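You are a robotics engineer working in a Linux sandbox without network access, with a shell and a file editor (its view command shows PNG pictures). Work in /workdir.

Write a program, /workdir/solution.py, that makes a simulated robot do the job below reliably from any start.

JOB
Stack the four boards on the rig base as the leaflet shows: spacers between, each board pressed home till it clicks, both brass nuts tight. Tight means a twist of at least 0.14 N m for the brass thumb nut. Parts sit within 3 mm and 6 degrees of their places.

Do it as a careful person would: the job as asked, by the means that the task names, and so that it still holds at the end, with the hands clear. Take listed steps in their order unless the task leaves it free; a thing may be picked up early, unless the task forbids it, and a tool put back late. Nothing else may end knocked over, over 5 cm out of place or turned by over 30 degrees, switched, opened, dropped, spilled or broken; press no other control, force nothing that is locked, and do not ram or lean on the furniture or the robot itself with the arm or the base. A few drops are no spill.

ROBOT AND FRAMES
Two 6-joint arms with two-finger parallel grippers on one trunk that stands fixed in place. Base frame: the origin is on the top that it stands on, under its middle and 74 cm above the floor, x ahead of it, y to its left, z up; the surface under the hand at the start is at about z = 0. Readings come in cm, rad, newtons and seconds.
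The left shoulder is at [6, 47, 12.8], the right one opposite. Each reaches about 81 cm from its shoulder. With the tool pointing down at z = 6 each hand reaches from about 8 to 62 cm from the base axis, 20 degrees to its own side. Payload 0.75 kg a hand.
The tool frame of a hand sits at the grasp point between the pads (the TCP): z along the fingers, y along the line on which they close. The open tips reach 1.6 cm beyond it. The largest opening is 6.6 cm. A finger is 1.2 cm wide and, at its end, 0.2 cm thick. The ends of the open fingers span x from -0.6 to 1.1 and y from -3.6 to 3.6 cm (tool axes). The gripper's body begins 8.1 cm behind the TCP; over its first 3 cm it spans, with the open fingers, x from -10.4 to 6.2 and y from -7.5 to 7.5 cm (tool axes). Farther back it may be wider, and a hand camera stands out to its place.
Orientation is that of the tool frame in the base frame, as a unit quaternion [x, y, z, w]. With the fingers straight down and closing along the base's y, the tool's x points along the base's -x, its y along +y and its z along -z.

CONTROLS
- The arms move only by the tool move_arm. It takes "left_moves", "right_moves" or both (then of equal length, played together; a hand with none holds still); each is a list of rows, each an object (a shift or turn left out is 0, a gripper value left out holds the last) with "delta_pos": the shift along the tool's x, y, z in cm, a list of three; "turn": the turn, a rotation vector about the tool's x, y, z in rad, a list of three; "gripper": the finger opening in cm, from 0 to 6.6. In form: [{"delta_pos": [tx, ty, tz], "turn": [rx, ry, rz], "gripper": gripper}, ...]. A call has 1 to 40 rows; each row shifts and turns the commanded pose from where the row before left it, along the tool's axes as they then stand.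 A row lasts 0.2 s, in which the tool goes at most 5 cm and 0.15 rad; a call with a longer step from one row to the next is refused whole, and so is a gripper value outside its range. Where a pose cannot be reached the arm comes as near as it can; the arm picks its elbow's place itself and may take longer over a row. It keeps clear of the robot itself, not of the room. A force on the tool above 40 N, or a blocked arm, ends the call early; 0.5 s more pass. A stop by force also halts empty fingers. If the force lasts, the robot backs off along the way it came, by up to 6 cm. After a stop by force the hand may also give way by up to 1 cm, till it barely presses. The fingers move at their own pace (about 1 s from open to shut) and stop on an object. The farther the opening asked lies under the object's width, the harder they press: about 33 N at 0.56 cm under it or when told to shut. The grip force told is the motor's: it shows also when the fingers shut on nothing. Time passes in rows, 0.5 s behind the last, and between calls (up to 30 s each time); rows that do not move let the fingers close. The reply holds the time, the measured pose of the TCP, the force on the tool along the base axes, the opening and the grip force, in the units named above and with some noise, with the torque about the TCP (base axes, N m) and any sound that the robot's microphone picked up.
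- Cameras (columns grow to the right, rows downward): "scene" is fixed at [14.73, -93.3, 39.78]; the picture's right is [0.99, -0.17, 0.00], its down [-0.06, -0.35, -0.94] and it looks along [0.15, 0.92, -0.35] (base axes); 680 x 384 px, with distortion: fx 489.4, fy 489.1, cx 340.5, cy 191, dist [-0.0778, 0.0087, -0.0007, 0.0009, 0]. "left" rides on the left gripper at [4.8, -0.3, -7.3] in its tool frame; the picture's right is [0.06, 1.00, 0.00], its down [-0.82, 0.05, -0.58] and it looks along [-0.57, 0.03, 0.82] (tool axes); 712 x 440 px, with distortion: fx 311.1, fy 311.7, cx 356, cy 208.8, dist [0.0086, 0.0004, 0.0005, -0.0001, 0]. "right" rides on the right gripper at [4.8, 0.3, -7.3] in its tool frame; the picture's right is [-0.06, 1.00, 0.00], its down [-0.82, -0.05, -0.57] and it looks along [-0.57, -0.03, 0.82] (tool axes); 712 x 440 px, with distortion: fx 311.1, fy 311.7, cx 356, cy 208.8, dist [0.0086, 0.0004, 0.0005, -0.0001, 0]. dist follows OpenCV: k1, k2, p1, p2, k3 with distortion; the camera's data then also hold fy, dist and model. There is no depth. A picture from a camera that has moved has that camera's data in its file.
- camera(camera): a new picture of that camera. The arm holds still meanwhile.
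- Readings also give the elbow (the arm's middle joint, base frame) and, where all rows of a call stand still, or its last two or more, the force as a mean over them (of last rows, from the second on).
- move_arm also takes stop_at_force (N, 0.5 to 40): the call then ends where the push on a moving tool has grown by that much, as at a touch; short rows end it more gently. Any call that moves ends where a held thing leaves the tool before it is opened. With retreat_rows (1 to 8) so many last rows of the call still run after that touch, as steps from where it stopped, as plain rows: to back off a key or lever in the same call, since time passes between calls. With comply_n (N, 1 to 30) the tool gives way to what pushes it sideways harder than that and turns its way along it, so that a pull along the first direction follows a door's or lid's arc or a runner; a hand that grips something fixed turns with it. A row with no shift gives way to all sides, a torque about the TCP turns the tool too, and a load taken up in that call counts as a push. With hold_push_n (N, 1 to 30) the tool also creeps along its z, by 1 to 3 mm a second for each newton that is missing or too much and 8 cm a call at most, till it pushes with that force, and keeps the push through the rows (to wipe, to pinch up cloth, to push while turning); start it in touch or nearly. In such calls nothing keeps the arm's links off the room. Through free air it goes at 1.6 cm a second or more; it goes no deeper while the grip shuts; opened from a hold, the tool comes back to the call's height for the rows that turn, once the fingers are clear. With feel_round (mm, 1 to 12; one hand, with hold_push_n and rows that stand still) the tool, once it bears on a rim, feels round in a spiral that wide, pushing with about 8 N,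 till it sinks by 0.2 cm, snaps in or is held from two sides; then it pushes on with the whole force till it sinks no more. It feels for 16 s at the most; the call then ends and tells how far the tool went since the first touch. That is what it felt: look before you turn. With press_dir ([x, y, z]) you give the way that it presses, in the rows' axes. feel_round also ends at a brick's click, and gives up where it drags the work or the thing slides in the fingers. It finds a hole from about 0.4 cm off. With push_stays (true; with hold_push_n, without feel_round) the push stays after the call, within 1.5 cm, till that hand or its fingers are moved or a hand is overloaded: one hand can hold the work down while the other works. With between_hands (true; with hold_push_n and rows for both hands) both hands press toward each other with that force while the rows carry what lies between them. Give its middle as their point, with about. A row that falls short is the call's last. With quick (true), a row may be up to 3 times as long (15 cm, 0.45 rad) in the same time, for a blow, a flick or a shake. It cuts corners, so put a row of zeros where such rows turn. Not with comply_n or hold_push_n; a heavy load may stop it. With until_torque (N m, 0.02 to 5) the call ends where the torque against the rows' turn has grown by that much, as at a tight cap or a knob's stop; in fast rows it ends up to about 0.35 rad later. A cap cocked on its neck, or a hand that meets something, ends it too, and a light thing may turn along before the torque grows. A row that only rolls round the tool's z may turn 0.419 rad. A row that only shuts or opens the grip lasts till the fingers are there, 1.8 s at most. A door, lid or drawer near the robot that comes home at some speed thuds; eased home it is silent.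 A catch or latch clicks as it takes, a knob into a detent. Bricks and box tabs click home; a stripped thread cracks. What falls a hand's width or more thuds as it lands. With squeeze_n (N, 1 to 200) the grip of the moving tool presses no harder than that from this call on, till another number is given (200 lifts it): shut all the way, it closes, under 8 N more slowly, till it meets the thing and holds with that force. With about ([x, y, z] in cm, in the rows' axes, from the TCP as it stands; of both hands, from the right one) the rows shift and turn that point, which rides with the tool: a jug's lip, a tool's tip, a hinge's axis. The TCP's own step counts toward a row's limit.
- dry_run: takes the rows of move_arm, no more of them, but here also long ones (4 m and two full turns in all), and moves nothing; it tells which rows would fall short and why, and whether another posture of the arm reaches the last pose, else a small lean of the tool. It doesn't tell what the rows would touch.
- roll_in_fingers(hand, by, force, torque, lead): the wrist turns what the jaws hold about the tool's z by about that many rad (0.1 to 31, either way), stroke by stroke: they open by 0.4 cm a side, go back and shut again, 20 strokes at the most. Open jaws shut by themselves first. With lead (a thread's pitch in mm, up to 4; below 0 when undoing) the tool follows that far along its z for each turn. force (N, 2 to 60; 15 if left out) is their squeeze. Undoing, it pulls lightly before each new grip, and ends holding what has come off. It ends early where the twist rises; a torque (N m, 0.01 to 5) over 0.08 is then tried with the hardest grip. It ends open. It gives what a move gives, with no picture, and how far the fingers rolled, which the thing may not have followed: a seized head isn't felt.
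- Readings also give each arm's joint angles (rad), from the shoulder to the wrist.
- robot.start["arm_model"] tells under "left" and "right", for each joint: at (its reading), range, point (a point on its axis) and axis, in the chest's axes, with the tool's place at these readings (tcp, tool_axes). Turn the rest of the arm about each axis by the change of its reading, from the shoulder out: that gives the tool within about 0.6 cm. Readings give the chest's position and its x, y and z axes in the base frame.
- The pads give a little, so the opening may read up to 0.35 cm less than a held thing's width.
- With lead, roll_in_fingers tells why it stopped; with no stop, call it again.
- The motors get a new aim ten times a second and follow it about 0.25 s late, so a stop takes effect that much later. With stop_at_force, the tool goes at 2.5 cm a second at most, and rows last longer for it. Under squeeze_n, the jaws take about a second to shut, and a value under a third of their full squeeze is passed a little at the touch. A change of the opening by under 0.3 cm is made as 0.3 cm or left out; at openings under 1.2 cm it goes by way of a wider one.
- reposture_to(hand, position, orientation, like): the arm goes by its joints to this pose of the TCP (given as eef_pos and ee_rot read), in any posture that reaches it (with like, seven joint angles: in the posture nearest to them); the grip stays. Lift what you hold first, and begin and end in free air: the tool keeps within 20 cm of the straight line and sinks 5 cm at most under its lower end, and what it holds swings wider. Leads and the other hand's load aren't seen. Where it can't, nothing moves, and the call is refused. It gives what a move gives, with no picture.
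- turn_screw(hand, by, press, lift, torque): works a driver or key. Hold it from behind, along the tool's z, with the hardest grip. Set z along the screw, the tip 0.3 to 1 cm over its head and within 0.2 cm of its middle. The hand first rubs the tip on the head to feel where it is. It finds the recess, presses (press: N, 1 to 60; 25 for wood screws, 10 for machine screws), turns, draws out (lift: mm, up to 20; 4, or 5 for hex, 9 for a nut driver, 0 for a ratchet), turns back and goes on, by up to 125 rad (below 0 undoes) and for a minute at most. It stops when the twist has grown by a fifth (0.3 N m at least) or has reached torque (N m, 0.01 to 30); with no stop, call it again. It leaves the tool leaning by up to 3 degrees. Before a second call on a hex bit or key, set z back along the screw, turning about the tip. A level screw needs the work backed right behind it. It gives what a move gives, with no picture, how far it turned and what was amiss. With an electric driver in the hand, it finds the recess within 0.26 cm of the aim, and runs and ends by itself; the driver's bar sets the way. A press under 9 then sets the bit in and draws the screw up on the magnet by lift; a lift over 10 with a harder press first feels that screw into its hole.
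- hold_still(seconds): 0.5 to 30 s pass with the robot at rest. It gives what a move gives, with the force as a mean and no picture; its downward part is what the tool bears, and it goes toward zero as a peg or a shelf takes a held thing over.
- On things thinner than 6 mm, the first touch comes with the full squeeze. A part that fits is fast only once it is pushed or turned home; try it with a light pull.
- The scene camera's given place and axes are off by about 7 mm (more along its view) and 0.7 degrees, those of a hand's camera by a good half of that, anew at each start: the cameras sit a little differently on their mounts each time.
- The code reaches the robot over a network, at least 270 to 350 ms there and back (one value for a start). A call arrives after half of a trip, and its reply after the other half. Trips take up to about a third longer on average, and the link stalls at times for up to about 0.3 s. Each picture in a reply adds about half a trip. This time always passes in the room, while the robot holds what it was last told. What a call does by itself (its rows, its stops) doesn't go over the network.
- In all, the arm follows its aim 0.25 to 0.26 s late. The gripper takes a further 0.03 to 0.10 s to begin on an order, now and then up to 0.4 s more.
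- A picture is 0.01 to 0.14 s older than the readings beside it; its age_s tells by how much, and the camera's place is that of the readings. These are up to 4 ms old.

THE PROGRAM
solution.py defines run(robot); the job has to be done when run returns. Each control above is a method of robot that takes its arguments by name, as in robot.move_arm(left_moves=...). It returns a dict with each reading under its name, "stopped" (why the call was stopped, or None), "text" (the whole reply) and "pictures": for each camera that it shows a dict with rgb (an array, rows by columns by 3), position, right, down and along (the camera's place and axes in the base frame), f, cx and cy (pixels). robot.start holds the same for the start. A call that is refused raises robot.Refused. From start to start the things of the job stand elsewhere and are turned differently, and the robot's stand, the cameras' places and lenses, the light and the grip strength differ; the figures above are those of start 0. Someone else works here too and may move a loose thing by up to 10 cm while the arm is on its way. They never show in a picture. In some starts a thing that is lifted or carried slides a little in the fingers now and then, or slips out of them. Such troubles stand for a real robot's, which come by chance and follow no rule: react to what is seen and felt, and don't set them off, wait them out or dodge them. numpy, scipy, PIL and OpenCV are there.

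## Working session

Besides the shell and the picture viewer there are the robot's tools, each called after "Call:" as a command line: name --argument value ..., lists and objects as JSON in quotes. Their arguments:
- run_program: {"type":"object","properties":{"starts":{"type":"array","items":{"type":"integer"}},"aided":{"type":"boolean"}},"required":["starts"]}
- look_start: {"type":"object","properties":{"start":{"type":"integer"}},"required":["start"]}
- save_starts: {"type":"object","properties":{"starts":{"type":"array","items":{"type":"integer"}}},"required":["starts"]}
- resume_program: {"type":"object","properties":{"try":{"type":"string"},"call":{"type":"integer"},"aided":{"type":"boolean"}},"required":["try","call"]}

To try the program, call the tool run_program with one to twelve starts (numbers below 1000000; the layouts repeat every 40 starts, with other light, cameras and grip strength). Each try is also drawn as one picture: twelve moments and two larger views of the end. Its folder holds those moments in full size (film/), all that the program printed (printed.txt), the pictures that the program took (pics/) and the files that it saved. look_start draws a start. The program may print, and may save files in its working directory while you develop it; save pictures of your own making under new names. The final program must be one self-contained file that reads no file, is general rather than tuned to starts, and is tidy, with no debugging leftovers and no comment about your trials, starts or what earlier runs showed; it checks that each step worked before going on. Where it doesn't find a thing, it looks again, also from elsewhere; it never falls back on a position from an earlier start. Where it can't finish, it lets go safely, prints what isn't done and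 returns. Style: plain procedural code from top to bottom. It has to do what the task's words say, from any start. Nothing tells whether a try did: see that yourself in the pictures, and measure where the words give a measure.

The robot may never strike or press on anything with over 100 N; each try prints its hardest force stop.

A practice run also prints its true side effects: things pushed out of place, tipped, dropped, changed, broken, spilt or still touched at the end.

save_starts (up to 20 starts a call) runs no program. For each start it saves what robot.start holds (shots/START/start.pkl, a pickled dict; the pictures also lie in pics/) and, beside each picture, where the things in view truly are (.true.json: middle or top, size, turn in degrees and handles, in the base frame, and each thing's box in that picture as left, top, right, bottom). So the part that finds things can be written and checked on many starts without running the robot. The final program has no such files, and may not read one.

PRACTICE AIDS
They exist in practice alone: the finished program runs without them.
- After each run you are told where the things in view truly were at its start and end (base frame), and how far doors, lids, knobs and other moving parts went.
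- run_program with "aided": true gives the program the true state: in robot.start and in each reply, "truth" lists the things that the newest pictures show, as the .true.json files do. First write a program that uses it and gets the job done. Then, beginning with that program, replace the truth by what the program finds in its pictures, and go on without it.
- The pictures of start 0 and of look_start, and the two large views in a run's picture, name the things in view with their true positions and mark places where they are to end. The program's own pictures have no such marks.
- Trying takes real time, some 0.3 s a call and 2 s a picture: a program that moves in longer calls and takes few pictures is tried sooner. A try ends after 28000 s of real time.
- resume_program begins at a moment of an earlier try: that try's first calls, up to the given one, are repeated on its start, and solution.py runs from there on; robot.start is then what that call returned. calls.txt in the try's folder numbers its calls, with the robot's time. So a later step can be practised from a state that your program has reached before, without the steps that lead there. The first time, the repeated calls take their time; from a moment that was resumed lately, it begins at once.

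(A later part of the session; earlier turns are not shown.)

```bash
cd /workdir && sed -n 1,480p solution.py
```

```text
"""Stack four boards with spacers on the rig base and tighten the two brass nuts (right arm, hand camera).

Lengths are in cm. Poses are 4 x 4 matrices. A "read" pose is what the motors report; a "true" pose is
that reading corrected by the calibration, which the program fits to its pictures of the rig.
"""
from itertools import product

import cv2
import numpy as np
from scipy.optimize import least_squares
from scipy.spatial.transform import Rotation

# The parts. Their own x points from the short header to the long one, y along the board, z up.
ORDER = ["green", "red", "blue", "white"]
RODS = {-1: "on the right rod", 1: "on the left rod", 0: "board"}
PLATE_HALF, PLATE_TOP = (4.6, 6.9), 1.2
RIG_HALF, RIG_TOP = (3.4, 5.8), 1.96
SCREW_AT, SCREW_R = (2.945, 5.345, 2.03), 0.226
HOLE_X, HOLE_Y, HOLE_R, RING_R = -0.6, 4.2, 0.285, 0.525
ROD_TOP, THREAD_TOP = 9.6, 9.05
BOARD_HALF, BOARD_THICK, BOARD_LYING, HEADER_HIGH = (2.8, 5.0), 0.16, 1.26, 1.05
# The x and the fingers' opening at which their tips bear on flat places of each board, and on its two headers.
PRESS_AT = {"green": (0.3, 0), "red": (-0.1, 1.7), "blue": (0.15, 1.9), "white": (0, 0), "headers": (-0.05, 4.85)}
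# Radius in all, of the top face and of the bore; height; where the widest part begins; its tilts at rest.
ROUND = {"spacer": dict(r=0.6, face=0.6, bore=0.26, high=1.5, hem=0.0, tilts=[0, np.pi / 2]),
         "nut": dict(r=1.27, face=1.24, bore=0.27, high=1.7, hem=0.78, tilts=[0, 0.91, np.pi / 2, np.pi])}
COLLAR_R = 0.5
LEVEL = ROUND["spacer"]["high"] + BOARD_THICK
WORK_AREA = (11.0, 30.0)  # how far behind and beside the rig a fallen part is sought: other things stand beyond

# The hand and the arm.
TIP, OPEN = 1.6, 6.6
SLID_OUT = TIP - 0.25  # a board whose face lies farther down the fingers hangs by its headers alone
# In the tool's frame: the hull of a finger, and the TCP with the corners of the gripper's body.
FINGER = np.array([[0.92, 0, 1.53], [0.92, 0.16, 1.53], [-0.09, 0, 1.53], [2.23, 3.52, -5.5], [-2.9, 0.7, -5.5]])
BODY = np.array([[0, 0, 0], [3.7, -7.4, -5], [3.7, 0, -5], [3.7, 7.4, -5], [6.2, 0, -8], [-10.4, 0, -10]])
FOOT_R, FOOT_TOP, MAST_R = 11.2, 10.0, 5.0
SAFE = 14.0  # at this height the hand and its load clear the rods
JOINTS = [0, 1, 3, 4, 5, 6]
FRICTION = np.array([5, 10, 8, 2, 3, 5]) / 1000  # how far each joint trails its command, in rad
# How large the calibration's numbers may be: joint offsets, the camera's shift and turn on its mount, joint sag.
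NUMBER_SPREAD = np.r_[1e-6, 0.012, 0.012, [0.035] * 3, [0.4] * 3, [0.008] * 3, 1e-6, 0.005, 0.005, 0.04, 0.03, 1e-6]
X, Y, Z = np.eye(3)
# Places on the table at which the camera is aimed when it seeks things.
TABLE = [np.array([x, y, 0.0]) for x, y in [
    (19, -24), (19, -10), (16, -34), (27, -36), (27, -4), (37, -34), (38, -6), (19, -45),
    (9, -34), (15, 0), (10, -20), (30, -50), (25, 8), (36, 6), (44, -46), (17, -54),
    (44, -20), (25, -44), (25, -55), (47, -5), (48, -35), (28, -26), (36, -14), (38, -45)]]
# Views of the rig for the calibration: the hand's height, yaw and lean.
RIG_VIEWS = [(15, 0, 0), (14, 0.1, 0.45), (14, -0.8, 0.2), (14, -1.6, 0.4), (14, -1.6, -0.2), (14, 0, -0.4),
             (14, 0.8, 0), (14, 1.6, 0.5), (14, 1.6, -0.1), (14, 2.6, 0), (14, 1.6, -0.5), (26, 0.8, -0.1)]

# Turning a nut: the hand's height over its underside, the push on it in N, and the wrist's swing each way.
NUT_GRIP, NUT_PUSH, SWING = 2.4, 6, 2.85
SNUG, TIGHT = 0.09, 0.17  # twists in N m beyond the wrist's friction

S = {}  # what is known of this run: readings, calibration, the rig and the parts


class Failed(Exception):
    """A step that could not be done."""


class Lost(Exception):
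    """The part that the hand held has left it."""


# ---------------------------------------------------------------- poses

def rot(vector):
    return cv2.Rodrigues(np.array(vector, float))[0]


def rotvec(matrix):
    skew = np.array([matrix[2, 1] - matrix[1, 2], matrix[0, 2] - matrix[2, 0], matrix[1, 0] - matrix[0, 1]]) / 2
    sine, cosine = np.linalg.norm(skew), (np.trace(matrix) - 1) / 2
    if cosine < -0.99:
        return cv2.Rodrigues(np.ascontiguousarray(matrix))[0].ravel()
    return skew * (np.arctan2(sine, cosine) / sine if sine > 1e-12 else 1.0)


def pose(position=(0, 0, 0), axes=np.eye(3)):
    result = np.eye(4)
    result[:3, :3], result[:3, 3] = axes, position
    return result


def inverse(T):
    return pose(-T[:3, :3].T @ T[:3, 3], T[:3, :3].T)


def carry(T, points):
    return np.asarray(points, float) @ T[:3, :3].T + T[:3, 3]


def nudge(T, step):
    """T shifted by step[:3] and turned about its own origin by step[3:], both along the outer axes."""
    return pose(T[:3, 3] + step[:3], rot(step[3:]) @ T[:3, :3])


def gap(goal, T):
    """The step by which nudge takes T to goal."""
    return np.r_[goal[:3, 3] - T[:3, 3], rotvec(goal[:3, :3] @ T[:3, :3].T)]


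def lifted(T, height):
    return pose(T[:3, 3] + height * Z, T[:3, :3])


def flat(x, y, yaw, z=0.0):
    return pose([x, y, z], rot(yaw * Z))


def yaw_of(T):
    return np.arctan2(T[1, 0], T[0, 0])


def wrap(angle):
    return (angle + np.pi) % (2 * np.pi) - np.pi


def hand(position, yaw=0.0, lean=0.0):
    """A tool pose with the fingers down, the camera looking toward yaw, the fingers leant that way by lean."""
    return pose(position, rot(yaw * Z) @ rot((np.pi - lean) * Y))


# ---------------------------------------------------------------- the arm's model

def chain(q):
    """The joints' axes and points, and the read tool pose, at the six joint angles q."""
    model, T, axes, points = S["arm"], S["chest"], [], []
    for j, angle in zip(JOINTS, q):
        axis, point = np.array(model["axis"][j]) / np.linalg.norm(model["axis"][j]), np.array(model["point"][j])
        axes.append(T[:3, :3] @ axis)
        points.append(carry(T, point))
        turn = rot(axis * (angle - model["at"][j]))
        T = T @ pose(point - turn @ point, turn)
    u, _, vt = np.linalg.svd(np.array(model["tool_axes"]).T)
    return np.array(axes), np.array(points), T @ pose(model["tcp"], u @ vt)


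def jacobian(q):
    axes, points, tool = chain(q)
    return np.vstack([np.cross(axes, tool[:3, 3] - points).T, axes.T])


def link_data(q):
    """The joints' axes and points, and a measure of the torque that the arm's weight puts on each."""
    axes, points, tool = chain(q)
    masses = [(points[2], 0.7, 2), (points[3], 0.6, 3), (carry(tool, [-0.7, 0, -12]), 1.0, 6)]
    load = [sum(mass * np.cross(place - points[j], -Z) @ axes[j] for place, mass, joints in masses if j < joints)
            for j in range(6)]
    return axes, points, np.array(load) / 50


# ---------------------------------------------------------------- pictures and outlines

def project(view, camera, points):
    local = carry(inverse(camera), points)
    depth = np.maximum(local[..., 2], 0.5)
    x, y = local[..., 0] / depth, local[..., 1] / depth
    k1, k2, p1, p2, k3 = view["dist"]
    r2 = np.minimum(x * x + y * y, 9.0)
    gain = 1 + r2 * (k1 + r2 * (k2 + r2 * k3))
    return np.stack([view["f"] * (x * gain + 2 * p1 * x * y + p2 * (r2 + 2 * x * x)) + view["cx"],
                     view["fy"] * (y * gain + p1 * (r2 + 2 * y * y) + 2 * p2 * x * y) + view["cy"]], -1)


def sample(image, pixels, method=cv2.INTER_LINEAR):
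    pixels = np.atleast_2d(pixels).astype(np.float32)
    pixels = pixels[None] if pixels.ndim == 2 else pixels
    return cv2.remap(image, pixels[..., 0], pixels[..., 1], method)


def is_clear(view, pixels):
    return sample(view["clear"], pixels, cv2.INTER_NEAREST) > 0


# An outline has one row for each edge point: place, direction along the edge, direction outward,
# the colour mix that falls outward (zeros: any change of colour), and how far lower the edge shows where
# its side faces the camera.

def side(a, b, outward, mix, count, drop=0.0):
    a, b = np.array(a, float), np.array(b, float)
    rest = np.r_[(b - a) / np.linalg.norm(b - a), outward, mix, drop]
    return np.c_[np.linspace(a, b, count), np.tile(rest, (count, 1))]


def rectangle(half, z, mix, drop=0.0):
    (hx, hy), sides = half, []
    for s in (-1, 1):
        sides.append(side([s * hx, 0.4 - hy, z], [s * hx, hy - 0.4, z], s * X, mix, 28, drop))
        sides.append(side([0.4 - hx, s * hy, z], [hx - 0.4, s * hy, z], s * Y, mix, 18, drop))
    return np.vstack(sides)


def circle(centre, radius, mix, count):
    angle = np.arange(count) * 2 * np.pi / count
    outward = np.c_[np.cos(angle), np.sin(angle), 0 * angle]
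    return np.c_[centre + radius * outward, np.cross(Z, outward), outward, np.tile(np.r_[mix, 0], (count, 1))]


GREY = np.ones(3) / 3
COLOUR_MIX = {"green": [-0.7, 0.7, 0], "red": [0.7, -0.7, 0], "blue": [-0.7, 0, 0.7], "white": GREY}
ROUND_MIX = {"spacer": [0, 0, 1], "nut": [0.4, 0.4, -1]}
RING_MIX = {"green": [0.8, 0.2, 0], "red": [0, 0.8, 0.2], "blue": [0.7, 0.3, -0.3], "white": [0.5, 0.5, -1.2]}


def rig_outline(plate=True):
    screws = [circle(np.multiply(SCREW_AT, [sx, sy, 1]), SCREW_R, GREY, 10) for sx in (-1, 1) for sy in (-1, 1)]
    frame = [rectangle(PLATE_HALF, PLATE_TOP, GREY, 0.09)] if plate else []
    return np.vstack([rectangle(RIG_HALF, RIG_TOP, -GREY, 0.07)] + frame + screws)


def board_outline(colour):
    edge = rectangle(BOARD_HALF, 0, COLOUR_MIX[colour], 0.025)
    beside_header = (np.abs(edge[:, 6]) > 0.5) & (np.abs(edge[:, 1]) < np.where(edge[:, 0] > 0, 2.8, 1.5))
    rings = [circle([HOLE_X, s * HOLE_Y, 0], RING_R, RING_MIX[colour], 20) for s in (-1, 1)]
    holes = [circle([HOLE_X, s * HOLE_Y, 0], HOLE_R, -GREY, 10) for s in (-1, 1)]
    return np.vstack([edge[~beside_header]] + rings + holes)


def round_outline(kind):
    top = ROUND[kind]["high"] * Z
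    return np.vstack([circle(top, ROUND[kind]["face"], np.zeros(3), 36), circle(top, ROUND[kind]["bore"], -GREY, 12)])


def contour(kind, eye):
    """The contour and the bore of a spacer or nut, as a camera at eye sees them."""
    size, mix, edges, steep = ROUND[kind], ROUND_MIX[kind], [], eye[2] / np.linalg.norm(eye)
    for s, z in ((-1, size["hem"]), (1, size["high"])):
        rim, flank = circle(z * Z, size["r"], mix, 28), s * np.cross(Z, eye) / np.hypot(*eye[:2])
        edges.append(rim[(rim[:, 6:8] @ eye[:2] > size["r"]) != (s * (eye[2] - z) > 0)])
        if np.hypot(*eye[:2]) > 0.5 * abs(eye[2]):
            wall = size["r"] * flank
            edges.append(side(wall + (size["hem"] + 0.15) * Z, wall + (size["high"] - 0.15) * Z, flank, mix, 7))
        if s * steep > 0.4:
            edges.append(circle(max(s, 0) * z * Z, size["bore"], -GREY, 12))
        elif s > 0 and kind == "nut" and steep > -0.7:
            edges.append(side(0.4 * flank, -0.4 * flank, -Z, mix, 6))
            edges += [side(COLLAR_R * out + 0.1 * Z, COLLAR_R * out + 0.5 * Z, out, mix, 4) for out in (-flank, flank)]
    return np.vstack(edges)


def find_edges(view, camera, outline, place, reach):
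    """Seek each outline point across its edge. Gives the points (in the outline's frame), their pixels,
    the edges' normals in the picture, and how many points were in view."""
    points = outline[:, :3].copy()
    facing = ((carry(inverse(place), camera[:3, 3]) - points) * outline[:, 6:9]).sum(1) > 0
    points[:, 2] -= facing * outline[:, 12]
    eye = inverse(place) @ camera
    pixel = project(view, eye, points)
    along = project(view, eye, points + 0.01 * outline[:, 3:6]) - pixel
    along /= np.linalg.norm(along, axis=1)[:, None] + 1e-12
    normal = along[:, ::-1] * [1, -1]
    normal *= np.sign((normal * (project(view, eye, points + 0.01 * outline[:, 6:9]) - pixel)).sum(1))[:, None]
    offsets = np.arange(-reach - 1, reach + 1.01, 0.25)
    track = pixel[:, None] + normal[:, None] * offsets[:, None]
    profile = sum(sample(view["rgb"], track + k * along[:, None], cv2.INTER_CUBIC) for k in (-1, 0, 1)) / 3
    change, mix = profile[:, :-6] - profile[:, 6:], outline[:, None, 9:12]
    fall = np.where(mix.any(2), (change * mix).sum(2), np.linalg.norm(change, axis=2))
    best = fall[:, 1:-1].argmax(1) + 1
    before, peak, after = (fall[np.arange(len(fall)), best + k] for k in (-1, 0, 1))
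    offset = offsets[best + 3] + 0.25 * np.clip((before - after) / (2 * (before - 2 * peak + after) - 1e-6), -1, 1)
    found = pixel + normal * offset[:, None]
    in_view = is_clear(view, pixel)[0]
    good = in_view & is_clear(view, found)[0] & (peak > 7) & (peak >= np.maximum(before, after))
    return points[good], found[good], normal[good], in_view.sum()


def fit_outline(view, camera, outline, place, slack, reaches):
    """Move an outline from place till it lies on the picture's edges; slack tells how far (cm, rad) it may
    go along and about each axis. Gives its pose, the share of its visible points that fit, their number, and
    the root of the information that the picture holds on a nudge of that pose."""
    slack = np.r_[np.maximum(slack, 1e-5), 0.3]
    state = np.zeros(7)  # the nudge, and by how many pixels bright areas bleed outward
    for reach in reaches:
        points, found, normal, in_view = find_edges(view, camera, outline, nudge(place, state[:6]), reach)
        if len(points) < 8:
            return place, 0.0, 0, np.zeros((6, 6))
        bleed = edge_signs(outline, points)

        def misses(step):
            moved = carry(nudge(place, step[:6]), points)
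            return ((project(view, camera, moved) - found) * normal).sum(1) + bleed * step[6]

        for _ in range(4):
            miss = misses(state)
            slope = np.stack([(misses(state + 1e-4 * e) - miss) / 1e-4 for e in np.eye(7)], 1)
            weight = 1 / (1 + (miss / (0.1 + reach / 5)) ** 2) ** 2 / 0.5 ** 2
            normal_matrix = slope.T @ (slope * weight[:, None])
            pull = slope.T @ (miss * weight) + state / slack ** 2
            state = state - np.linalg.solve(normal_matrix + np.diag(slack ** -2), pull)
    fitting = int((np.abs(misses(state)) < max(0.8, 0.4 * reaches[-1])).sum())
    normal_matrix[6, 6] += slack[6] ** -2
    information = normal_matrix[:6, :6] - np.outer(normal_matrix[:6, 6], normal_matrix[6, :6]) / normal_matrix[6, 6]
    values, vectors = np.linalg.eigh(information)
    return nudge(place, state[:6]), fitting / max(in_view, 1), fitting, (vectors * np.sqrt(np.maximum(values, 0))).T


def edge_signs(outline, points):
    nearest = np.abs(points[:, None, :2] - outline[None, :, :2]).sum(2).argmin(1)
    return np.clip(outline[nearest, 9:12].sum(1), -1, 1)


def fit_contour(view, kind, place, slack):
    """Fit a spacer or nut that is within a few millimetres of place, as finely as its distance allows."""
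    eye = carry(inverse(place), view["camera"][:3, 3])
    reaches = np.array([0.35, 0.25, 0.18, 0.15]) * max(view["f"] / np.linalg.norm(eye), 12)
    return fit_outline(view, view["camera"], contour(kind, eye), place, slack, reaches)


# ---------------------------------------------------------------- moving

def correction(links, numbers):
    """The pose that takes a read tool pose to the true one: each joint has an offset and sags under its load."""
    T = np.eye(4)
    for axis, point, angle in zip(links[0], links[1], numbers[:6] + numbers[12:] * links[2]):
        turn = rot(axis * angle)
        T = T @ pose(point - turn @ point, turn)
    return T


def read_pose(reply, arm):
    return pose(reply[arm + "_eef_pos"], Rotation.from_quat(reply[arm + "_ee_rot"]).as_matrix())


def note(reply):
    S["reply"], S["opening"], S["read"] = reply, reply["right_opening"], read_pose(reply, "right")
    S["q"] = np.array(reply["right_joint angles"])[JOINTS]
    S["links"] = link_data(S["q"])
    S["clicks"] += "snap" in reply.get("heard", "")
    return reply


def tool():
    return correction(S["links"], S["numbers"]) @ S["read"]


def polar(T):
    """Bearing and distance from the shoulder, height, and the hand's yaw as the wrist can reach it."""
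    dx, dy = T[:2, 3] - S["shoulder"][:2]
    bearing = np.arctan2(dy, dx)
    return np.array([bearing, np.hypot(dx, dy), T[2, 3], bearing + wrap(np.arctan2(-T[0, 1], T[1, 1]) - bearing)])


def joints_for(goal):
    """The joint readings at which the tool truly stands at goal, or None if it is out of reach."""
    bearing, _, _, yaw = polar(goal)
    q, limits = np.array([bearing, 0.3, 1.4, 0, 1.6, bearing - yaw]), np.array(S["arm"]["range"])[JOINTS]
    for _ in range(25):
        miss = gap(goal, correction(link_data(q), S["numbers"]) @ chain(q)[2])
        if np.abs(miss).max() < 1e-3:
            return q if (q > limits[:, 0] + 0.08).all() and (q < limits[:, 1] - 0.08).all() and q[2] > 0.3 else None
        step = np.linalg.lstsq(jacobian(q), miss, rcond=None)[0]
        q = q + step / max(1, 2 * np.abs(step).max())
    return None


def reachable(goal):
    """Whether the arm can take this pose, with the gripper clear of the arm's foot and of the mast."""
    q = joints_for(goal)
    if q is None:
        return False
    points = carry(chain(q)[2], BODY)
    from_foot, from_mast = (np.hypot(*(points[:, :2] - post[:2]).T) for post in (S["shoulder"], S["chest"][:3, 3]))
    clear_of_foot = (from_foot + np.maximum(points[:, 2] - FOOT_TOP, 0)).min() > FOOT_R and from_foot[0] > FOOT_R + 1.2
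    return clear_of_foot and from_mast.min() > MAST_R


def within_reach(goal):
    """The goal, leant outward about the fingertips as little as it takes to reach it."""
    bearing = polar(goal)[0]
    for lean in np.arange(0, 0.9, 0.08):
        leant = nudge(goal, np.r_[0, 0, 0, lean * np.sin(bearing), -lean * np.cos(bearing), 0])
        if joints_for(leant) is not None:
            return leant
    raise Failed("a place is out of reach")


def sweep(start, end, pace):
    """Poses from start to end, round the shoulder, at most pace cm apart and eased in and out."""
    a, b = polar(start), polar(end)
    upright = rot(-a[3] * Z) @ start[:3, :3]
    tilt = rotvec(rot(-b[3] * Z) @ end[:3, :3] @ upright.T)
    length = np.linalg.norm((b - a)[:3] * [max(a[1], b[1]), 1, 1])
    count = int(1.3 * max(length / pace, (abs(b[3] - a[3]) + np.linalg.norm(tilt)) / 0.14)) + 1
    poses = []
    for t in np.arange(1, count + 1) / count:
        t -= 0.28 * np.sin(2 * np.pi * t) / (2 * np.pi)
        bearing, distance, height, yaw = a + t * (b - a)
        place = S["shoulder"][:2] + distance * np.array([np.cos(bearing), np.sin(bearing)])
        poses.append(pose([*place, height], rot(yaw * Z) @ rot(t * tilt) @ upright))
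    return poses


def rows_along(poses):
    steps = [inverse(a) @ b for a, b in zip(poses, poses[1:])]
    return [{"delta_pos": step[:3, 3].tolist(), "turn": rotvec(step[:3, :3]).tolist()} for step in steps]


def holds(kind):
    return -0.45 < S["opening"] - 2 * (ROUND[kind]["r"] if kind in ROUND else BOARD_HALF[0]) < 0.2


def move(robot, rows, **options):
    reply = note(robot.move_arm(right_moves=rows, **options))
    if reply["stopped"]:  # the command is now the measured pose, below which the arm sags
        S["aim"] = S["q"] + FRICTION * [0, 1, 0, 0, 0, 0]
    if S["load"] and not holds(S["load"]):
        S["load"] = None
        raise Lost("a part left the fingers")
    return reply


def trail():
    """How far each joint still lags behind the angle at which it would come to rest."""
    return np.clip(S["aim"] - S["q"], -FRICTION, FRICTION)


def travel(robot, goals, pace=4.0, opening=None):
    """Go through these true poses, to within some millimetres. Tells whether it got there."""
    path, q, lag = [S["read"]], S["q"], trail()
    for goal in goals:
        before, q = q, joints_for(goal)
        if q is None:
            raise Failed("a place is out of reach")
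        lag = np.clip(lag + q - before, -FRICTION, FRICTION)
        aim = nudge(inverse(correction(link_data(q), S["numbers"])) @ goal, jacobian(q) @ (lag - trail()))
        path += sweep(path[-1], aim, pace)
    rows = rows_along(path) + [{}]
    if opening is not None:
        rows[0]["gripper"] = opening
    for first in range(0, len(rows), 40):
        reply = move(robot, rows[first:first + 40])
        if reply["stopped"] or "out of reach" in reply["text"]:
            return False
    S["aim"] = S["q"] + lag
    return True


def fly(robot, goal, opening=None):
    """Go to a true pose by way of a height at which the hand and its load clear the rods."""
    for _ in range(3):
        way = [within_reach(lifted(T, SAFE - T[2, 3])) for T in (tool(), goal) if T[2, 3] < SAFE - 0.5]
        if travel(robot, way + [goal], opening=opening):
            return
        if tool()[2, 3] > SAFE - 0.5:  # from the middle of its reach the arm has a better way
            creep(robot, pose([26, -26, SAFE + 2], tool()[:3, :3]), 2.5)
    raise Failed("the arm was stopped on its way")


def creep(robot, goal, pace=1.5, **options):
    """A short, straight move to a true pose, with allowance for the friction in each joint that turns about."""
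    before, slopes = S["q"], jacobian(S["q"])
    ahead = link_data(before + np.clip(np.linalg.solve(slopes, gap(goal, tool())), -0.4, 0.4))
    step = gap(inverse(correction(ahead, S["numbers"])) @ goal, S["read"])
    change = np.linalg.solve(slopes, step)
    lag = np.where(np.abs(change) > 0.0006, np.sign(change) * FRICTION, trail())
    step = step + slopes @ (lag - trail())
    count = int(max(np.linalg.norm(step[:3]) / pace, np.linalg.norm(step[3:]) / 0.08)) + 1
    reply = move(robot, rows_along([nudge(S["read"], step * k / count) for k in range(count + 1)]) + [{}], **options)
    if not reply["stopped"]:
        S["aim"] = lag + np.where((S["q"] - before) * np.sign(change) > 0.002, S["q"], before + change)
    return reply


def settle(robot, goal, within, tries=8):
    """Creep to a true pose till the hand is about that near to it sideways, or meets something."""
    for k in range(tries):
        miss = gap(goal, tool())
        if np.hypot(*miss[:2]) < within + 0.015 * k and abs(miss[2]) < 0.2 or creep(robot, goal)["stopped"]:
            return


def rise(robot, height):
    """Lift the hand straight up, and see that it has got there."""
    goal = lifted(tool(), height)
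    for _ in range(4):
        creep(robot, goal, 2.0)
```

```bash
cd /workdir && sed -n 480,960p solution.py
```

```text
        creep(robot, goal, 2.0)
        if tool()[2, 3] > goal[2, 3] - 0.7:
            return
    raise Failed("the hand could not be lifted")


def press_down(robot, force, rows=3, **options):
    """Sink straight down till the hand pushes with this force."""
    return move(robot, [{}] * rows, hold_push_n=force, press_dir=(-S["read"][2, :3]).tolist(), **options)


def set_fingers(robot, opening):
    S["load"] = None
    return move(robot, [{"gripper": opening}])


def park_left_arm(robot):
    for _ in range(3):
        here = read_pose(S["reply"], "left")
        if here[1, 3] > 33:
            return
        aside = gap(hand([28, 42, max(here[2, 3], 23)]), here)
        note(robot.move_arm(left_moves=rows_along([nudge(here, aside * t) for t in np.linspace(0, 1, 22)])))
    raise Failed("the left arm could not be moved aside")


# ---------------------------------------------------------------- looking

def true_camera(view, numbers):
    return correction(view["links"], numbers) @ view["given"] @ inverse(S["mount"]) @ nudge(S["mount"], numbers[6:12])


def clear_of_fingers(view, margin):
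    clear = np.zeros(view["rgb"].shape[:2], np.uint8)
    clear[4:-4, 4:-4] = 1
    for s in (-1, 1):
        corners = project(view, nudge(S["mount"], S["numbers"][6:12]), (FINGER + view["opening"] / 2 * Y) * [1, s, 1])
        hull = cv2.convexHull(np.vstack([corners, [view["cx"] + s * 1500, 1500]]).astype(np.int32))
        cv2.fillConvexPoly(clear, hull, 0)
        cv2.polylines(clear, [hull], True, 0, 2 * margin)
    return clear


def given_camera(picture):
    u, _, vt = np.linalg.svd(np.stack([picture["right"], picture["down"], picture["along"]], 1))
    return pose(picture["position"], u @ vt)


def look(robot):
    reply = robot.camera(camera="right")
    S["clicks"] += "snap" in reply.get("heard", "")
    view = dict(reply["pictures"]["right"])
    view.update(rgb=view["rgb"].astype(np.float32), given=given_camera(view), links=S["links"], opening=S["opening"])
    view["camera"] = true_camera(view, S["numbers"])
    view["tool"] = correction(S["links"], S["numbers"]) @ view["given"] @ inverse(S["mount"])
    view["clear"] = clear_of_fingers(view, 5 if S["calibrated"] else 22)
    return view


def top_view(view, height, scale, centre=None, half=30.0):
    """The picture as seen from straight above on the plane at this height, with scale px to the cm.
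    Gives it (rows along x, columns along y), where it is valid, and the x and y of its first pixel."""
    camera = view["camera"]
    centre = camera[:2, 3] + 0.35 * half * camera[:2, 2] if centre is None else np.array(centre[:2])
    steps = np.arange(-half, half, 1 / scale)
    grid = np.stack(np.meshgrid(centre[0] + steps, centre[1] + steps, [height], indexing="ij"), -1)[:, :, 0]
    pixels, rays = project(view, camera, grid), grid - camera[:3, 3]
    steep = -rays[..., 2] > 0.62 * np.linalg.norm(rays, axis=-1)
    valid = is_clear(view, pixels) & steep & (rays @ camera[:3, 2] > 1)
    return sample(view["rgb"], pixels), valid, centre - half


def peaks(score, count, spacing):
    tops = np.argwhere((score >= cv2.dilate(score, np.ones((spacing, spacing)))) & (score > 0))
    return tops[np.argsort(-score[tuple(tops.T)])[:count]]


def inside(x, y, half):
    return (np.abs(x) <= half[0]) & (np.abs(y) <= half[1])


def base_pattern(x, y):
    """Where the bare rig is bright (1) and dark (-1): the pale frame round the black board."""
    return inside(x, y, np.add(RIG_HALF, 1)) - 2 * inside(x, y, RIG_HALF)


def board_pattern(x, y):
    """Where any of the boards is bright (1) and dark (-1): its bare ends and corners, and its two headers."""
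    headers = inside(x - 2.5, y, (0.3, 2.7)) | inside(x + 2.5, y, (0.3, 1.4))
    return 1 * (inside(x, y, BOARD_HALF) & (np.abs(y) > np.where(x < -2, 1.6, 3))) - headers


def seek_pattern(view, pattern, height, count):
    """The likeliest places (x, y, yaw) of a pattern that lies at this height."""
    scale, yaws, scores = 4, np.radians(np.arange(-180, 180, 7.5)), []
    image, valid, corner = top_view(view, height, scale)
    both = np.dstack([np.log(12 + image.max(2)) * valid, valid]).astype(np.float32)
    x, y = np.mgrid[-8 * scale:8 * scale + 1, -8 * scale:8 * scale + 1] / scale
    for yaw in yaws:
        signs = pattern(x * np.cos(yaw) + y * np.sin(yaw), y * np.cos(yaw) - x * np.sin(yaw))
        bright, dark = (cv2.filter2D(both, -1, mask / mask.sum(), borderType=cv2.BORDER_CONSTANT)
                        for mask in (signs == 1, signs == -1))
        contrast = bright[..., 0] / (bright[..., 1] + 1e-3) - dark[..., 0] / (dark[..., 1] + 1e-3)
        scores.append(contrast * np.clip(2 * np.minimum(bright[..., 1], dark[..., 1]) - 0.7, 0, 1))
    return [(*(corner + top / scale), yaws[np.argmax([score[tuple(top)] for score in scores])])
            for top in peaks(np.max(scores, 0), count, 2 * scale + 1)]


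# ---------------------------------------------------------------- the rig and the calibration

def stack_top():
    return RIG_TOP + S["level"] * LEVEL


def looking_at(place, height, yaw, lean=0.0, ahead=0.38):
    """The hand pose at this height whose camera sees the place at an angle ahead of the fingers' direction."""
    T = hand([0, 0, height], yaw, lean)
    eye, ray = carry(T, S["mount"][:3, 3] + S["numbers"][6:9]), T[:3, :3] @ [-np.sin(ahead), 0, np.cos(ahead)]
    T[:2, 3] = (place - eye - ray * (place[2] - eye[2]) / ray[2])[:2]
    return T


def look_down_on(robot, place):
    """A picture from above of a place on the table and its surroundings, as steep as the arm's reach allows."""
    bearing = polar(pose(place))[0]
    for height, lean, ahead in [(24, 0, 0.2), (20, 0, 0.2), (18, -0.2, 0.3), (20, 0.1, 0.3),
                                (17, 0.2, 0.3), (15, 0.35, 0.3), (15, 0.5, 0.35)]:
        goal = looking_at(place, height, bearing, lean, ahead)
        if reachable(goal):
            break
    fly(robot, within_reach(goal), OPEN)
    return look(robot)


def guess_rig(view):
    """Rough poses of the rig, by its top board if it has one. The bare rig has its front toward the robot."""
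    if S["level"]:
        return [flat(*found) for found in seek_pattern(view, board_pattern, stack_top() + 0.6, 2)]
    return [flat(x, y, wrap(2 * yaw) / 2) for x, y, yaw in seek_pattern(view, base_pattern, RIG_TOP, 4)]


def find_rig(view):
    """The bare rig, without help from the calibration."""
    slack, reaches = [1, 1, 1.5, 0.05, 0.05, 0.1], (10, 7, 5, 3, 2, 2)
    fits = [fit_outline(view, view["camera"], rig_outline(), guess @ flat(0, 0, turn), slack, reaches)
            for guess in guess_rig(view) for turn in (-0.06, 0.06)]
    return max((fit for fit in fits if fit[1] > 0.6 and fit[2] > 90), key=lambda fit: fit[2], default=None)


def add_sighting(view, fit):
    """Add a fit of the rig to the calibration, which is chosen so that all pictures show the rig in one place."""
    lever = np.eye(6)
    lever[:3, 3:] = -np.cross(np.eye(3), fit[0][:3, 3] - view["camera"][:3, 3])
    spread = np.linalg.inv(fit[3].T @ fit[3] + 1e-3 * np.eye(6))
    spread += lever @ np.diag([0.02 ** 2] * 3 + [0.0008 ** 2] * 3) @ lever.T
    spread += np.diag(np.square([0, 0, 0.02, 0.005, 0.005, 0]))
    S["sightings"].append((view, inverse(view["camera"]) @ fit[0], np.linalg.cholesky(np.linalg.inv(spread)).T))

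    def misses(unknowns):
        numbers, rig = unknowns[:18], flat(*unknowns[18:])
        rows = [weight @ gap(true_camera(shot, numbers) @ seen, rig) for shot, seen, weight in S["sightings"]]
        return np.concatenate([numbers / NUMBER_SPREAD] + rows)

    start = np.r_[S["numbers"], S["rig"][:2, 3], yaw_of(S["rig"])]
    best = least_squares(misses, start, loss="soft_l1", x_scale=np.r_[NUMBER_SPREAD, 0.3, 0.3, 0.02], max_nfev=15).x
    S["numbers"], S["rig"] = best[:18], flat(*best[18:])


def calibrate(robot):
    """Find the rig, then look at it from all sides and fit the joints' offsets and the camera's place."""
    for x, y in product((33, 42, 24), (-20, -8, -32, 4)):
        fly(robot, within_reach(looking_at(np.array([x, y, 0.0]), 24, 0, ahead=0.3)), OPEN)
        view = look(robot)
        fit = find_rig(view)
        if fit:
            break
    else:
        raise Failed("the rig base was not found")
    S["rig"], views = flat(*fit[0][:2, 3], yaw_of(fit[0])), [view]
    add_sighting(view, fit)
    for height, yaw, lean in RIG_VIEWS:
        goal = looking_at(carry(S["rig"], RIG_TOP * Z), height, yaw, lean)
        if joints_for(goal) is None:
            continue
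        fly(robot, goal)
        view = look(robot)
        views.append(view)
        fit = fit_outline(view, view["camera"], rig_outline(), S["rig"],
                          [0.7, 0.7, 0.7, 0.04, 0.04, 0.05], (12, 8, 5, 3, 2, 2))
        fit = fit if fit[1] > 0.6 and fit[2] > 60 else find_rig(view)
        if fit:
            add_sighting(view, fit)
    if len(S["sightings"]) < 6:
        raise Failed("the rig base was not seen well enough")
    S["calibrated"] = True
    for view in views:
        view["camera"] = true_camera(view, S["numbers"])
        view["clear"] = clear_of_fingers(view, 5)
    return views


def begin(robot):
    start = robot.start
    S.clear()
    S.update(numbers=np.zeros(18), sightings=[], calibrated=False, parts=[], missed=[], level=0, load=None, clicks=0)
    S["arm"] = start["arm_model"]["right"]
    S["chest"] = pose(np.round(start["chest position"], 1), np.array(start["chest axes"]).T)
    S["shoulder"] = carry(S["chest"], S["arm"]["point"][1])
    note(start)
    S["aim"], S["mount"] = S["q"], inverse(S["read"]) @ given_camera(start["pictures"]["right"])


# ---------------------------------------------------------------- finding the loose parts

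def round_about(image, radius):
    """The image as seen from each pixel in eight directions, radius px away."""
    shifts = [np.float32([[1, 0, radius * np.cos(a)], [0, 1, radius * np.sin(a)]]) for a in np.arange(8) * np.pi / 4]
    return np.stack([cv2.warpAffine(image, shift, image.shape[1::-1], borderMode=cv2.BORDER_REPLICATE)
                     for shift in shifts])


def seek_holes(view, height, centre=None, half=26.0):
    """The x and y of the darkest small holes at this height, and how dark each is against its rim."""
    scale = 10
    image, valid, corner = top_view(view, height, scale, centre, half)
    image = cv2.GaussianBlur(np.log(image[..., :2].mean(2) + 12), (0, 0), 1.0)
    depth = np.sort(round_about(image, 0.44 * scale), 0)[:3].mean(0) - image
    tops = peaks(depth * cv2.erode(valid.astype(np.uint8), np.ones((11, 11))) - 0.08, 70, scale + 1)
    return corner + tops / scale, depth[tuple(tops.T)]


def colours_at(view, points):
    pixels = project(view, view["camera"], points)
    return sample(view["rgb"], pixels)[0][is_clear(view, pixels)[0]]


def contrast(view, kind, place, inner, outer):
    """How much a ring on a part stands out from a level one round it, if it is white (spacer) or brass (nut)."""
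    rings = carry(place, circle(0, inner, GREY, 12)[:, :3]), circle(place[:3, 3], outer, GREY, 12)[:, :3]
    face, beyond = (np.log(12 + colours_at(view, ring)) for ring in rings)
    if min(len(face), len(beyond)) < 12:
        return 0
    (red, green, blue), paler = face.T, face - np.median(beyond, 0)
    if kind == "spacer":
        return 2 * np.sort((face - beyond)[:, 2])[5] * (abs(np.median(red - blue)) < 0.55)
    golden, glinting = (red - blue > 0.4) & (red - green < 0.55) & (paler[:, 0] > -0.8), paler[:, 1] > 0.15
    return np.sort(np.linalg.norm(face - beyond, axis=1))[3] * ((golden | glinting).sum() > 7)


def seek_round(view, kind):
    """Spacers or nuts that stand on the table, by their bore and their face: (pose, score) of each."""
    size, found = ROUND[kind], []
    for (x, y), depth in zip(*seek_holes(view, size["high"])):
        rim = contrast(view, kind, flat(x, y, 0, size["high"]), size["r"] - 0.17, size["r"] + 0.2)
        if rim > 0.08:
            place, share, _, _ = fit_outline(view, view["camera"], round_outline(kind), flat(x, y, 0),
                                             [0.2, 0.2, 0, 0, 0, 0], (3, 2, 1.5))
            score = share * np.sqrt(min(depth, 4 * rim) * min(depth, rim))
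            if share > (0.45 if kind == "spacer" else 0.65) and score > 0.27 and not on_rig(place):
                found.append((place, score))
    return found


def find_round(view, kind, near):
    """From close by, the pose of a spacer or nut that stands within 2 cm of near, or None. Where glare or shade
    blurs its contour, its top face serves."""
    holes, slack = seek_holes(view, near[2, 3] + ROUND[kind]["high"], near[:3, 3], 2.0)[0], [0.3, 0.3, 0.05, 0, 0, 0]
    guesses = [flat(x, y, 0, near[2, 3]) for x, y in [near[:2, 3], *holes[:4]]]
    contours = [fit_contour(view, kind, guess, slack) for guess in guesses]
    faces = [fit_outline(view, view["camera"], round_outline(kind), guess, slack, (8, 5, 4, 3)) for guess in guesses]
    for fits, least in ((contours, 0.55), (faces, 0.7)):
        place, share, count, _ = max(fits, key=lambda fit: fit[2])
        if share > least and count > 38 * least:
            return flat(*place[:2, 3], 0, near[2, 3])
    return None


def colour_names(view, points):
    return ["white" if rgb.min() > 0.55 * rgb.max() else ["red", "green", "blue"][rgb.argmax()]
            for rgb in colours_at(view, points) if rgb.max() > 35 and np.ptp(rgb) + rgb.max() > 75]


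def colour_of(view, board):
    """The colour of a board at this pose, or None if its face there is not of one colour."""
    names = colour_names(view, carry(board, [[x, y, 0] for x in (-1.6, 0.3, 2.4) for y in (-4.6, -3.4, 3.4, 4.6)]))
    return next((name for name in ORDER if names.count(name) >= 7), None)


def seek_boards(view):
    """The pose of each board that lies on the table, by its colour: found by its two holes or where it was before."""
    holes, fits = seek_holes(view, BOARD_LYING)[0], []
    guesses = [(part["place"], (12, 8)) for part in S["parts"] if part["kind"] in ORDER]
    for a, b in np.argwhere(np.abs(np.linalg.norm(holes[:, None] - holes, axis=2) - 2 * HOLE_Y) < 0.25):
        dx, dy = holes[b] - holes[a]
        guesses.append((flat(*(holes[a] + holes[b]) / 2, np.arctan2(-dx, dy), BOARD_LYING) @ pose(-HOLE_X * X), ()))
    for guess, reaches in guesses:
        colour = colour_of(view, guess)
        if colour in ORDER[S["level"]:] and not on_rig(guess):
            place, share, count, _ = fit_outline(view, view["camera"], board_outline(colour), guess,
                                                 [0.2, 0.2, 0.15, 0.01, 0.01, 0.03], (*reaches, 5, 3, 2, 2))
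            if share > 0.75 and count > 70:
                fits.append((count, colour, flat(*place[:2, 3], yaw_of(place), BOARD_LYING)))
    return {colour: place for _, colour, place in sorted(fits, key=lambda fit: fit[0])}


def on_rig(place):
    return (np.abs(carry(inverse(S["rig"]), place[:3, 3])[:2]) < PLATE_HALF).all()


def in_work_area(place):
    behind, beside = gap(place, S["rig"])[:2]
    return behind < WORK_AREA[0] and abs(beside) < WORK_AREA[1]


def enter(kind, place, score=1.0):
    """Put a loose part on the list, in the stead of what was listed for it before."""
    S["parts"] = [part for part in S["parts"] if part["kind"] != kind or kind in ROUND and apart(part, place) > 0.5]
    S["parts"].append(dict(kind=kind, place=place, score=score))
    return S["parts"][-1]


def note_parts(view):
    """List what this picture shows on the table, but for the holes of larger parts that look like smaller ones."""
    for colour, place in seek_boards(view).items():
        enter(colour, place)
    for kind in ROUND:
        for place, score in seek_round(view, kind):
            enter(kind, place, score)
    covers = [part for part in S["parts"] if part["kind"] != "spacer"]
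    S["parts"] = [part for part in S["parts"] if part["kind"] in ORDER or
                  all(apart(cover, part["place"]) > 0 for cover in covers if cover["kind"] != part["kind"])]


def apart(part, place):
    """How far a place lies outside a part's footprint."""
    x, y, _ = np.abs(carry(inverse(part["place"]), place[:3, 3]))
    if part["kind"] in ROUND:
        return np.hypot(x, y) - ROUND[part["kind"]]["r"]
    half = PLATE_HALF if part["kind"] == "rig" else BOARD_HALF
    return max(x - half[0], y - half[1])


def edge_score(view, kind, place, shifts):
    """How well the contour of a spacer or nut lies on edges of any colour, from 0 to 1, at each shift from place."""
    eye = carry(inverse(place), view["camera"][:3, 3])
    outline = contour(kind, eye)
    outward = np.cross(outline[:, 3:6], eye)
    outward *= (0.09 * np.sign((outward * outline[:, 6:9]).sum(1)) / np.linalg.norm(outward, axis=1))[:, None]
    pixels = [project(view, view["camera"], carry(place, outline[:, :3] + step) + shifts[:, None])
              for step in (-outward, outward)]
    change = np.log(12 + sample(view["rgb"], pixels[1])) - np.log(12 + sample(view["rgb"], pixels[0]))
    edge = np.linalg.norm(change, axis=2) / np.where(outline[:, 9] < 0, 1.0, 0.4)  # a bore's edge is the starker one
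    return (np.minimum(edge, 1) * is_clear(view, pixels[1])).mean(1)


def fit_resting(view, kind, spot, tilts):
    """Of all the ways in which a spacer or nut can rest near this spot at one of these tilts, the one that fits the
    picture best; in doubt it stands upright. Gives the pose of its middle, and its score."""
    size, steps, fits = ROUND[kind], np.arange(-1.4, 1.41, 0.1), []
    middle, shifts = pose((size["high"] + size["hem"]) / 2 * Z), np.array(list(product(steps, steps, [0])))
    for tilt in tilts:
        height = 0.93 * size["r"] * np.sin(tilt) + (size["high"] - size["hem"]) / 2 * abs(np.cos(tilt))
        for heading in np.arange(36 if 0 < tilt < np.pi else 1) * np.pi / 18:
            place = spot @ flat(0, 0, heading, height if tilt else middle[2, 3]) @ pose(axes=rot(tilt * Y))
            score = edge_score(view, kind, place @ inverse(middle), shifts)
            fits.append((pose(shifts[score.argmax()]) @ place, score.max() + 0.02 * (tilt == 0)))
    return max(fits, key=lambda fit: fit[1])


def seek_fallen(view, kind):
    """Spacers or nuts that have fallen over, where edges crowd on the bare table: (pose of its middle, score)."""
    radius, scale, table = ROUND[kind]["r"], 8, dict(view, clear=view["clear"].copy())
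    hide(table, carry(S["rig"], box(PLATE_HALF, 0, PLATE_TOP)))
    hide(table, carry(S["rig"], box(RIG_HALF, 0, stack_top() + LEVEL)))
    image, valid, corner = top_view(table, radius, scale, half=22)
    image = cv2.GaussianBlur(np.log(image + 12), (0, 0), 1.0)
    dx, dy = np.gradient(image, axis=(0, 1)) * valid[..., None]
    xx, xy, yy = (cv2.GaussianBlur(m.sum(2), (0, 0), 0.7 * radius * scale) for m in (dx * dx, dx * dy, dy * dy))
    crowded = np.sqrt(np.maximum((xx + yy) / 2 - np.hypot((xx - yy) / 2, xy), 0))  # a straight edge counts for nothing
    crowded -= 2 * np.sort(round_about(crowded, (2 * radius + 0.6) * scale), 0)[3]
    unlike_table = np.linalg.norm(image - np.median(image[valid], 0), axis=2)
    crowded *= np.sort(round_about(unlike_table, (radius + 1.2) * scale), 0)[5] < 0.7
    crowded *= cv2.erode(valid.astype(np.uint8), np.ones((2 * scale + 1,) * 2))
    spots = [flat(*(corner + top / scale), 0) for top in peaks(crowded - 0.015, 40, 2 * scale + 1)]
    spots = [spot for spot in spots if in_work_area(spot) and
             all(apart(part, spot) > 0.6 for part in S["parts"] if part["kind"] != "spacer")]
    fits = [fit_resting(table, kind, spot, ROUND[kind]["tilts"]) for spot in spots[:6]]
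    return [(place, score) for place, score in fits
            if score > 0.66 and place[2, 2] < 0.9 and contrast(view, kind, place, 0.6 * radius, radius + 0.6) > 0.1]


def known(kind):
    return [part for part in S["parts"] if part["kind"] == kind]


def survey(robot):
    """Look over the table till all the parts are known."""
    for place in TABLE:
        if len(known("spacer")) >= 2 * len(ORDER) and len(known("nut")) >= 2 and all(map(known, ORDER)):
            return
        note_parts(look_down_on(robot, place))


# ---------------------------------------------------------------- picking up

def grip_of(kind):
    """Where a part is taken: a point in the tool's frame, the same in the part's, and the fingers' opening."""
    if kind == "spacer":
        return np.array([0.45, 0, 0.95]), 1.0 * Z, 2.5
    if kind == "nut":
        return np.array([0.4, 0, 0.9]), 1.25 * Z, 3.8
    return np.array([0.4, 0, 0.7]), -0.08 * Z, OPEN


def across(board, near):
    """Of the two yaws at which the fingers close across a board, the one nearer to near."""
    return min(yaw_of(board) + np.array([1, -1]) * np.pi / 2, key=lambda yaw: abs(wrap(yaw - near)))


def grasp_pose(part, yaw, lean):
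    in_tool, in_part, _ = grip_of(part["kind"])
    return hand(carry(part["place"], in_part), yaw, lean) @ pose(-in_tool)


def close_look(part, yaw, lean):
    """The hand pose from which a part is measured just before it is taken."""
    height, ahead = (7.0, 0.25) if part["kind"] in ROUND else (8.5, 0.46)
    return looking_at(carry(part["place"], grip_of(part["kind"])[1]), height, yaw, lean, ahead)


def finger_room(part, yaw):
    """How far the open fingertips stay from the part's neighbours."""
    others = [other for other in S["parts"] if other is not part] + [dict(kind="rig", place=S["rig"])]
    reach = grip_of(part["kind"])[2] / 2
    spots = [flat(*part["place"][:2, 3], yaw) @ pose([x, s * (reach + y), 0])
             for s, x, y in product((-1, 1), (-0.8, 0.8), (0, 0.9))]
    return min(apart(other, spot) for other in others for spot in spots)


def hand_room(T, opening):
    """How far the fingers, the gripper's body and its camera stay from the stack and its rods."""
    finger = np.concatenate([np.linspace(FINGER[0], [x, 3.6, -5.5], 5) for x in (-2.9, 0, 2.3)]) + opening / 2 * Y
    body = [[x, y, -8.1] for x in (-2.9, 2.4) for y in (0, 2.5, 5, 7.5)]
    body += [[6.2, 1, -6.8], [4, 1, -6.8], [-7, 2.5, -10], [-10.4, 2.5, -10]]
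    points = carry(inverse(S["rig"]) @ T, np.concatenate([np.vstack([finger, body]) * [1, s, 1] for s in (-1, 1)]))
    top = ROD_TOP + (1.2 if S["level"] == len(ORDER) else 0)
    return (np.abs(points) - [*RIG_HALF, top]).max(1).min()


def choose_grasp(part):
    """The hand's yaw and lean for a part: upright if it can reach, and clear of the neighbours and the stack."""
    (bearing, distance, _, _), opening = polar(part["place"]), grip_of(part["kind"])[2]
    if part["kind"] in ROUND:
        yaws = bearing + np.arange(-2.6, 2.61, 0.2)
    else:
        yaws = yaw_of(part["place"]) + np.array([1, -1]) * np.pi / 2
    options = []
    for yaw in yaws:
        crowding = 8 * max(0, 0.7 - finger_room(part, yaw)) + (0.2 if distance > 17 else 6) * abs(wrap(yaw - bearing))
        for lean in np.arange(-0.5, 0.71, 0.1):
            room = min(hand_room(T(part, yaw, lean), opening) for T in (grasp_pose, close_look))
            options.append((crowding + 4 * max(0, 1.2 - room) + 6 * abs(lean), yaw, lean))
    for _, yaw, lean in sorted(options):
        grasp = grasp_pose(part, yaw, lean)
        poses = [grasp, lifted(grasp, 2.5)]
        if part["kind"] in ORDER:
            held = inverse(grasp) @ part["place"]
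            poses += [hand_for(held, 0, height) for height in (ROD_TOP + 2.6, seat_of(part["kind"]))]
        if all(map(reachable, poses)):
            return yaw, lean
    raise Failed(f"the {part['kind']} lies out of reach")


def free_spot():
    """A place before the rig with room for the hand to work."""
    spots = [S["rig"] @ pose([-15, y, 0]) for y in (0, 4, -4, 8, -8)]
    return max(spots, key=lambda spot: min([4] + [apart(part, spot) for part in S["parts"]]))[:3, 3]


def ways_to_stand(kind, place, most):
    """Pairs of hand poses, the best first: to take a fallen spacer or nut, leant one way (by most at the most), and
```

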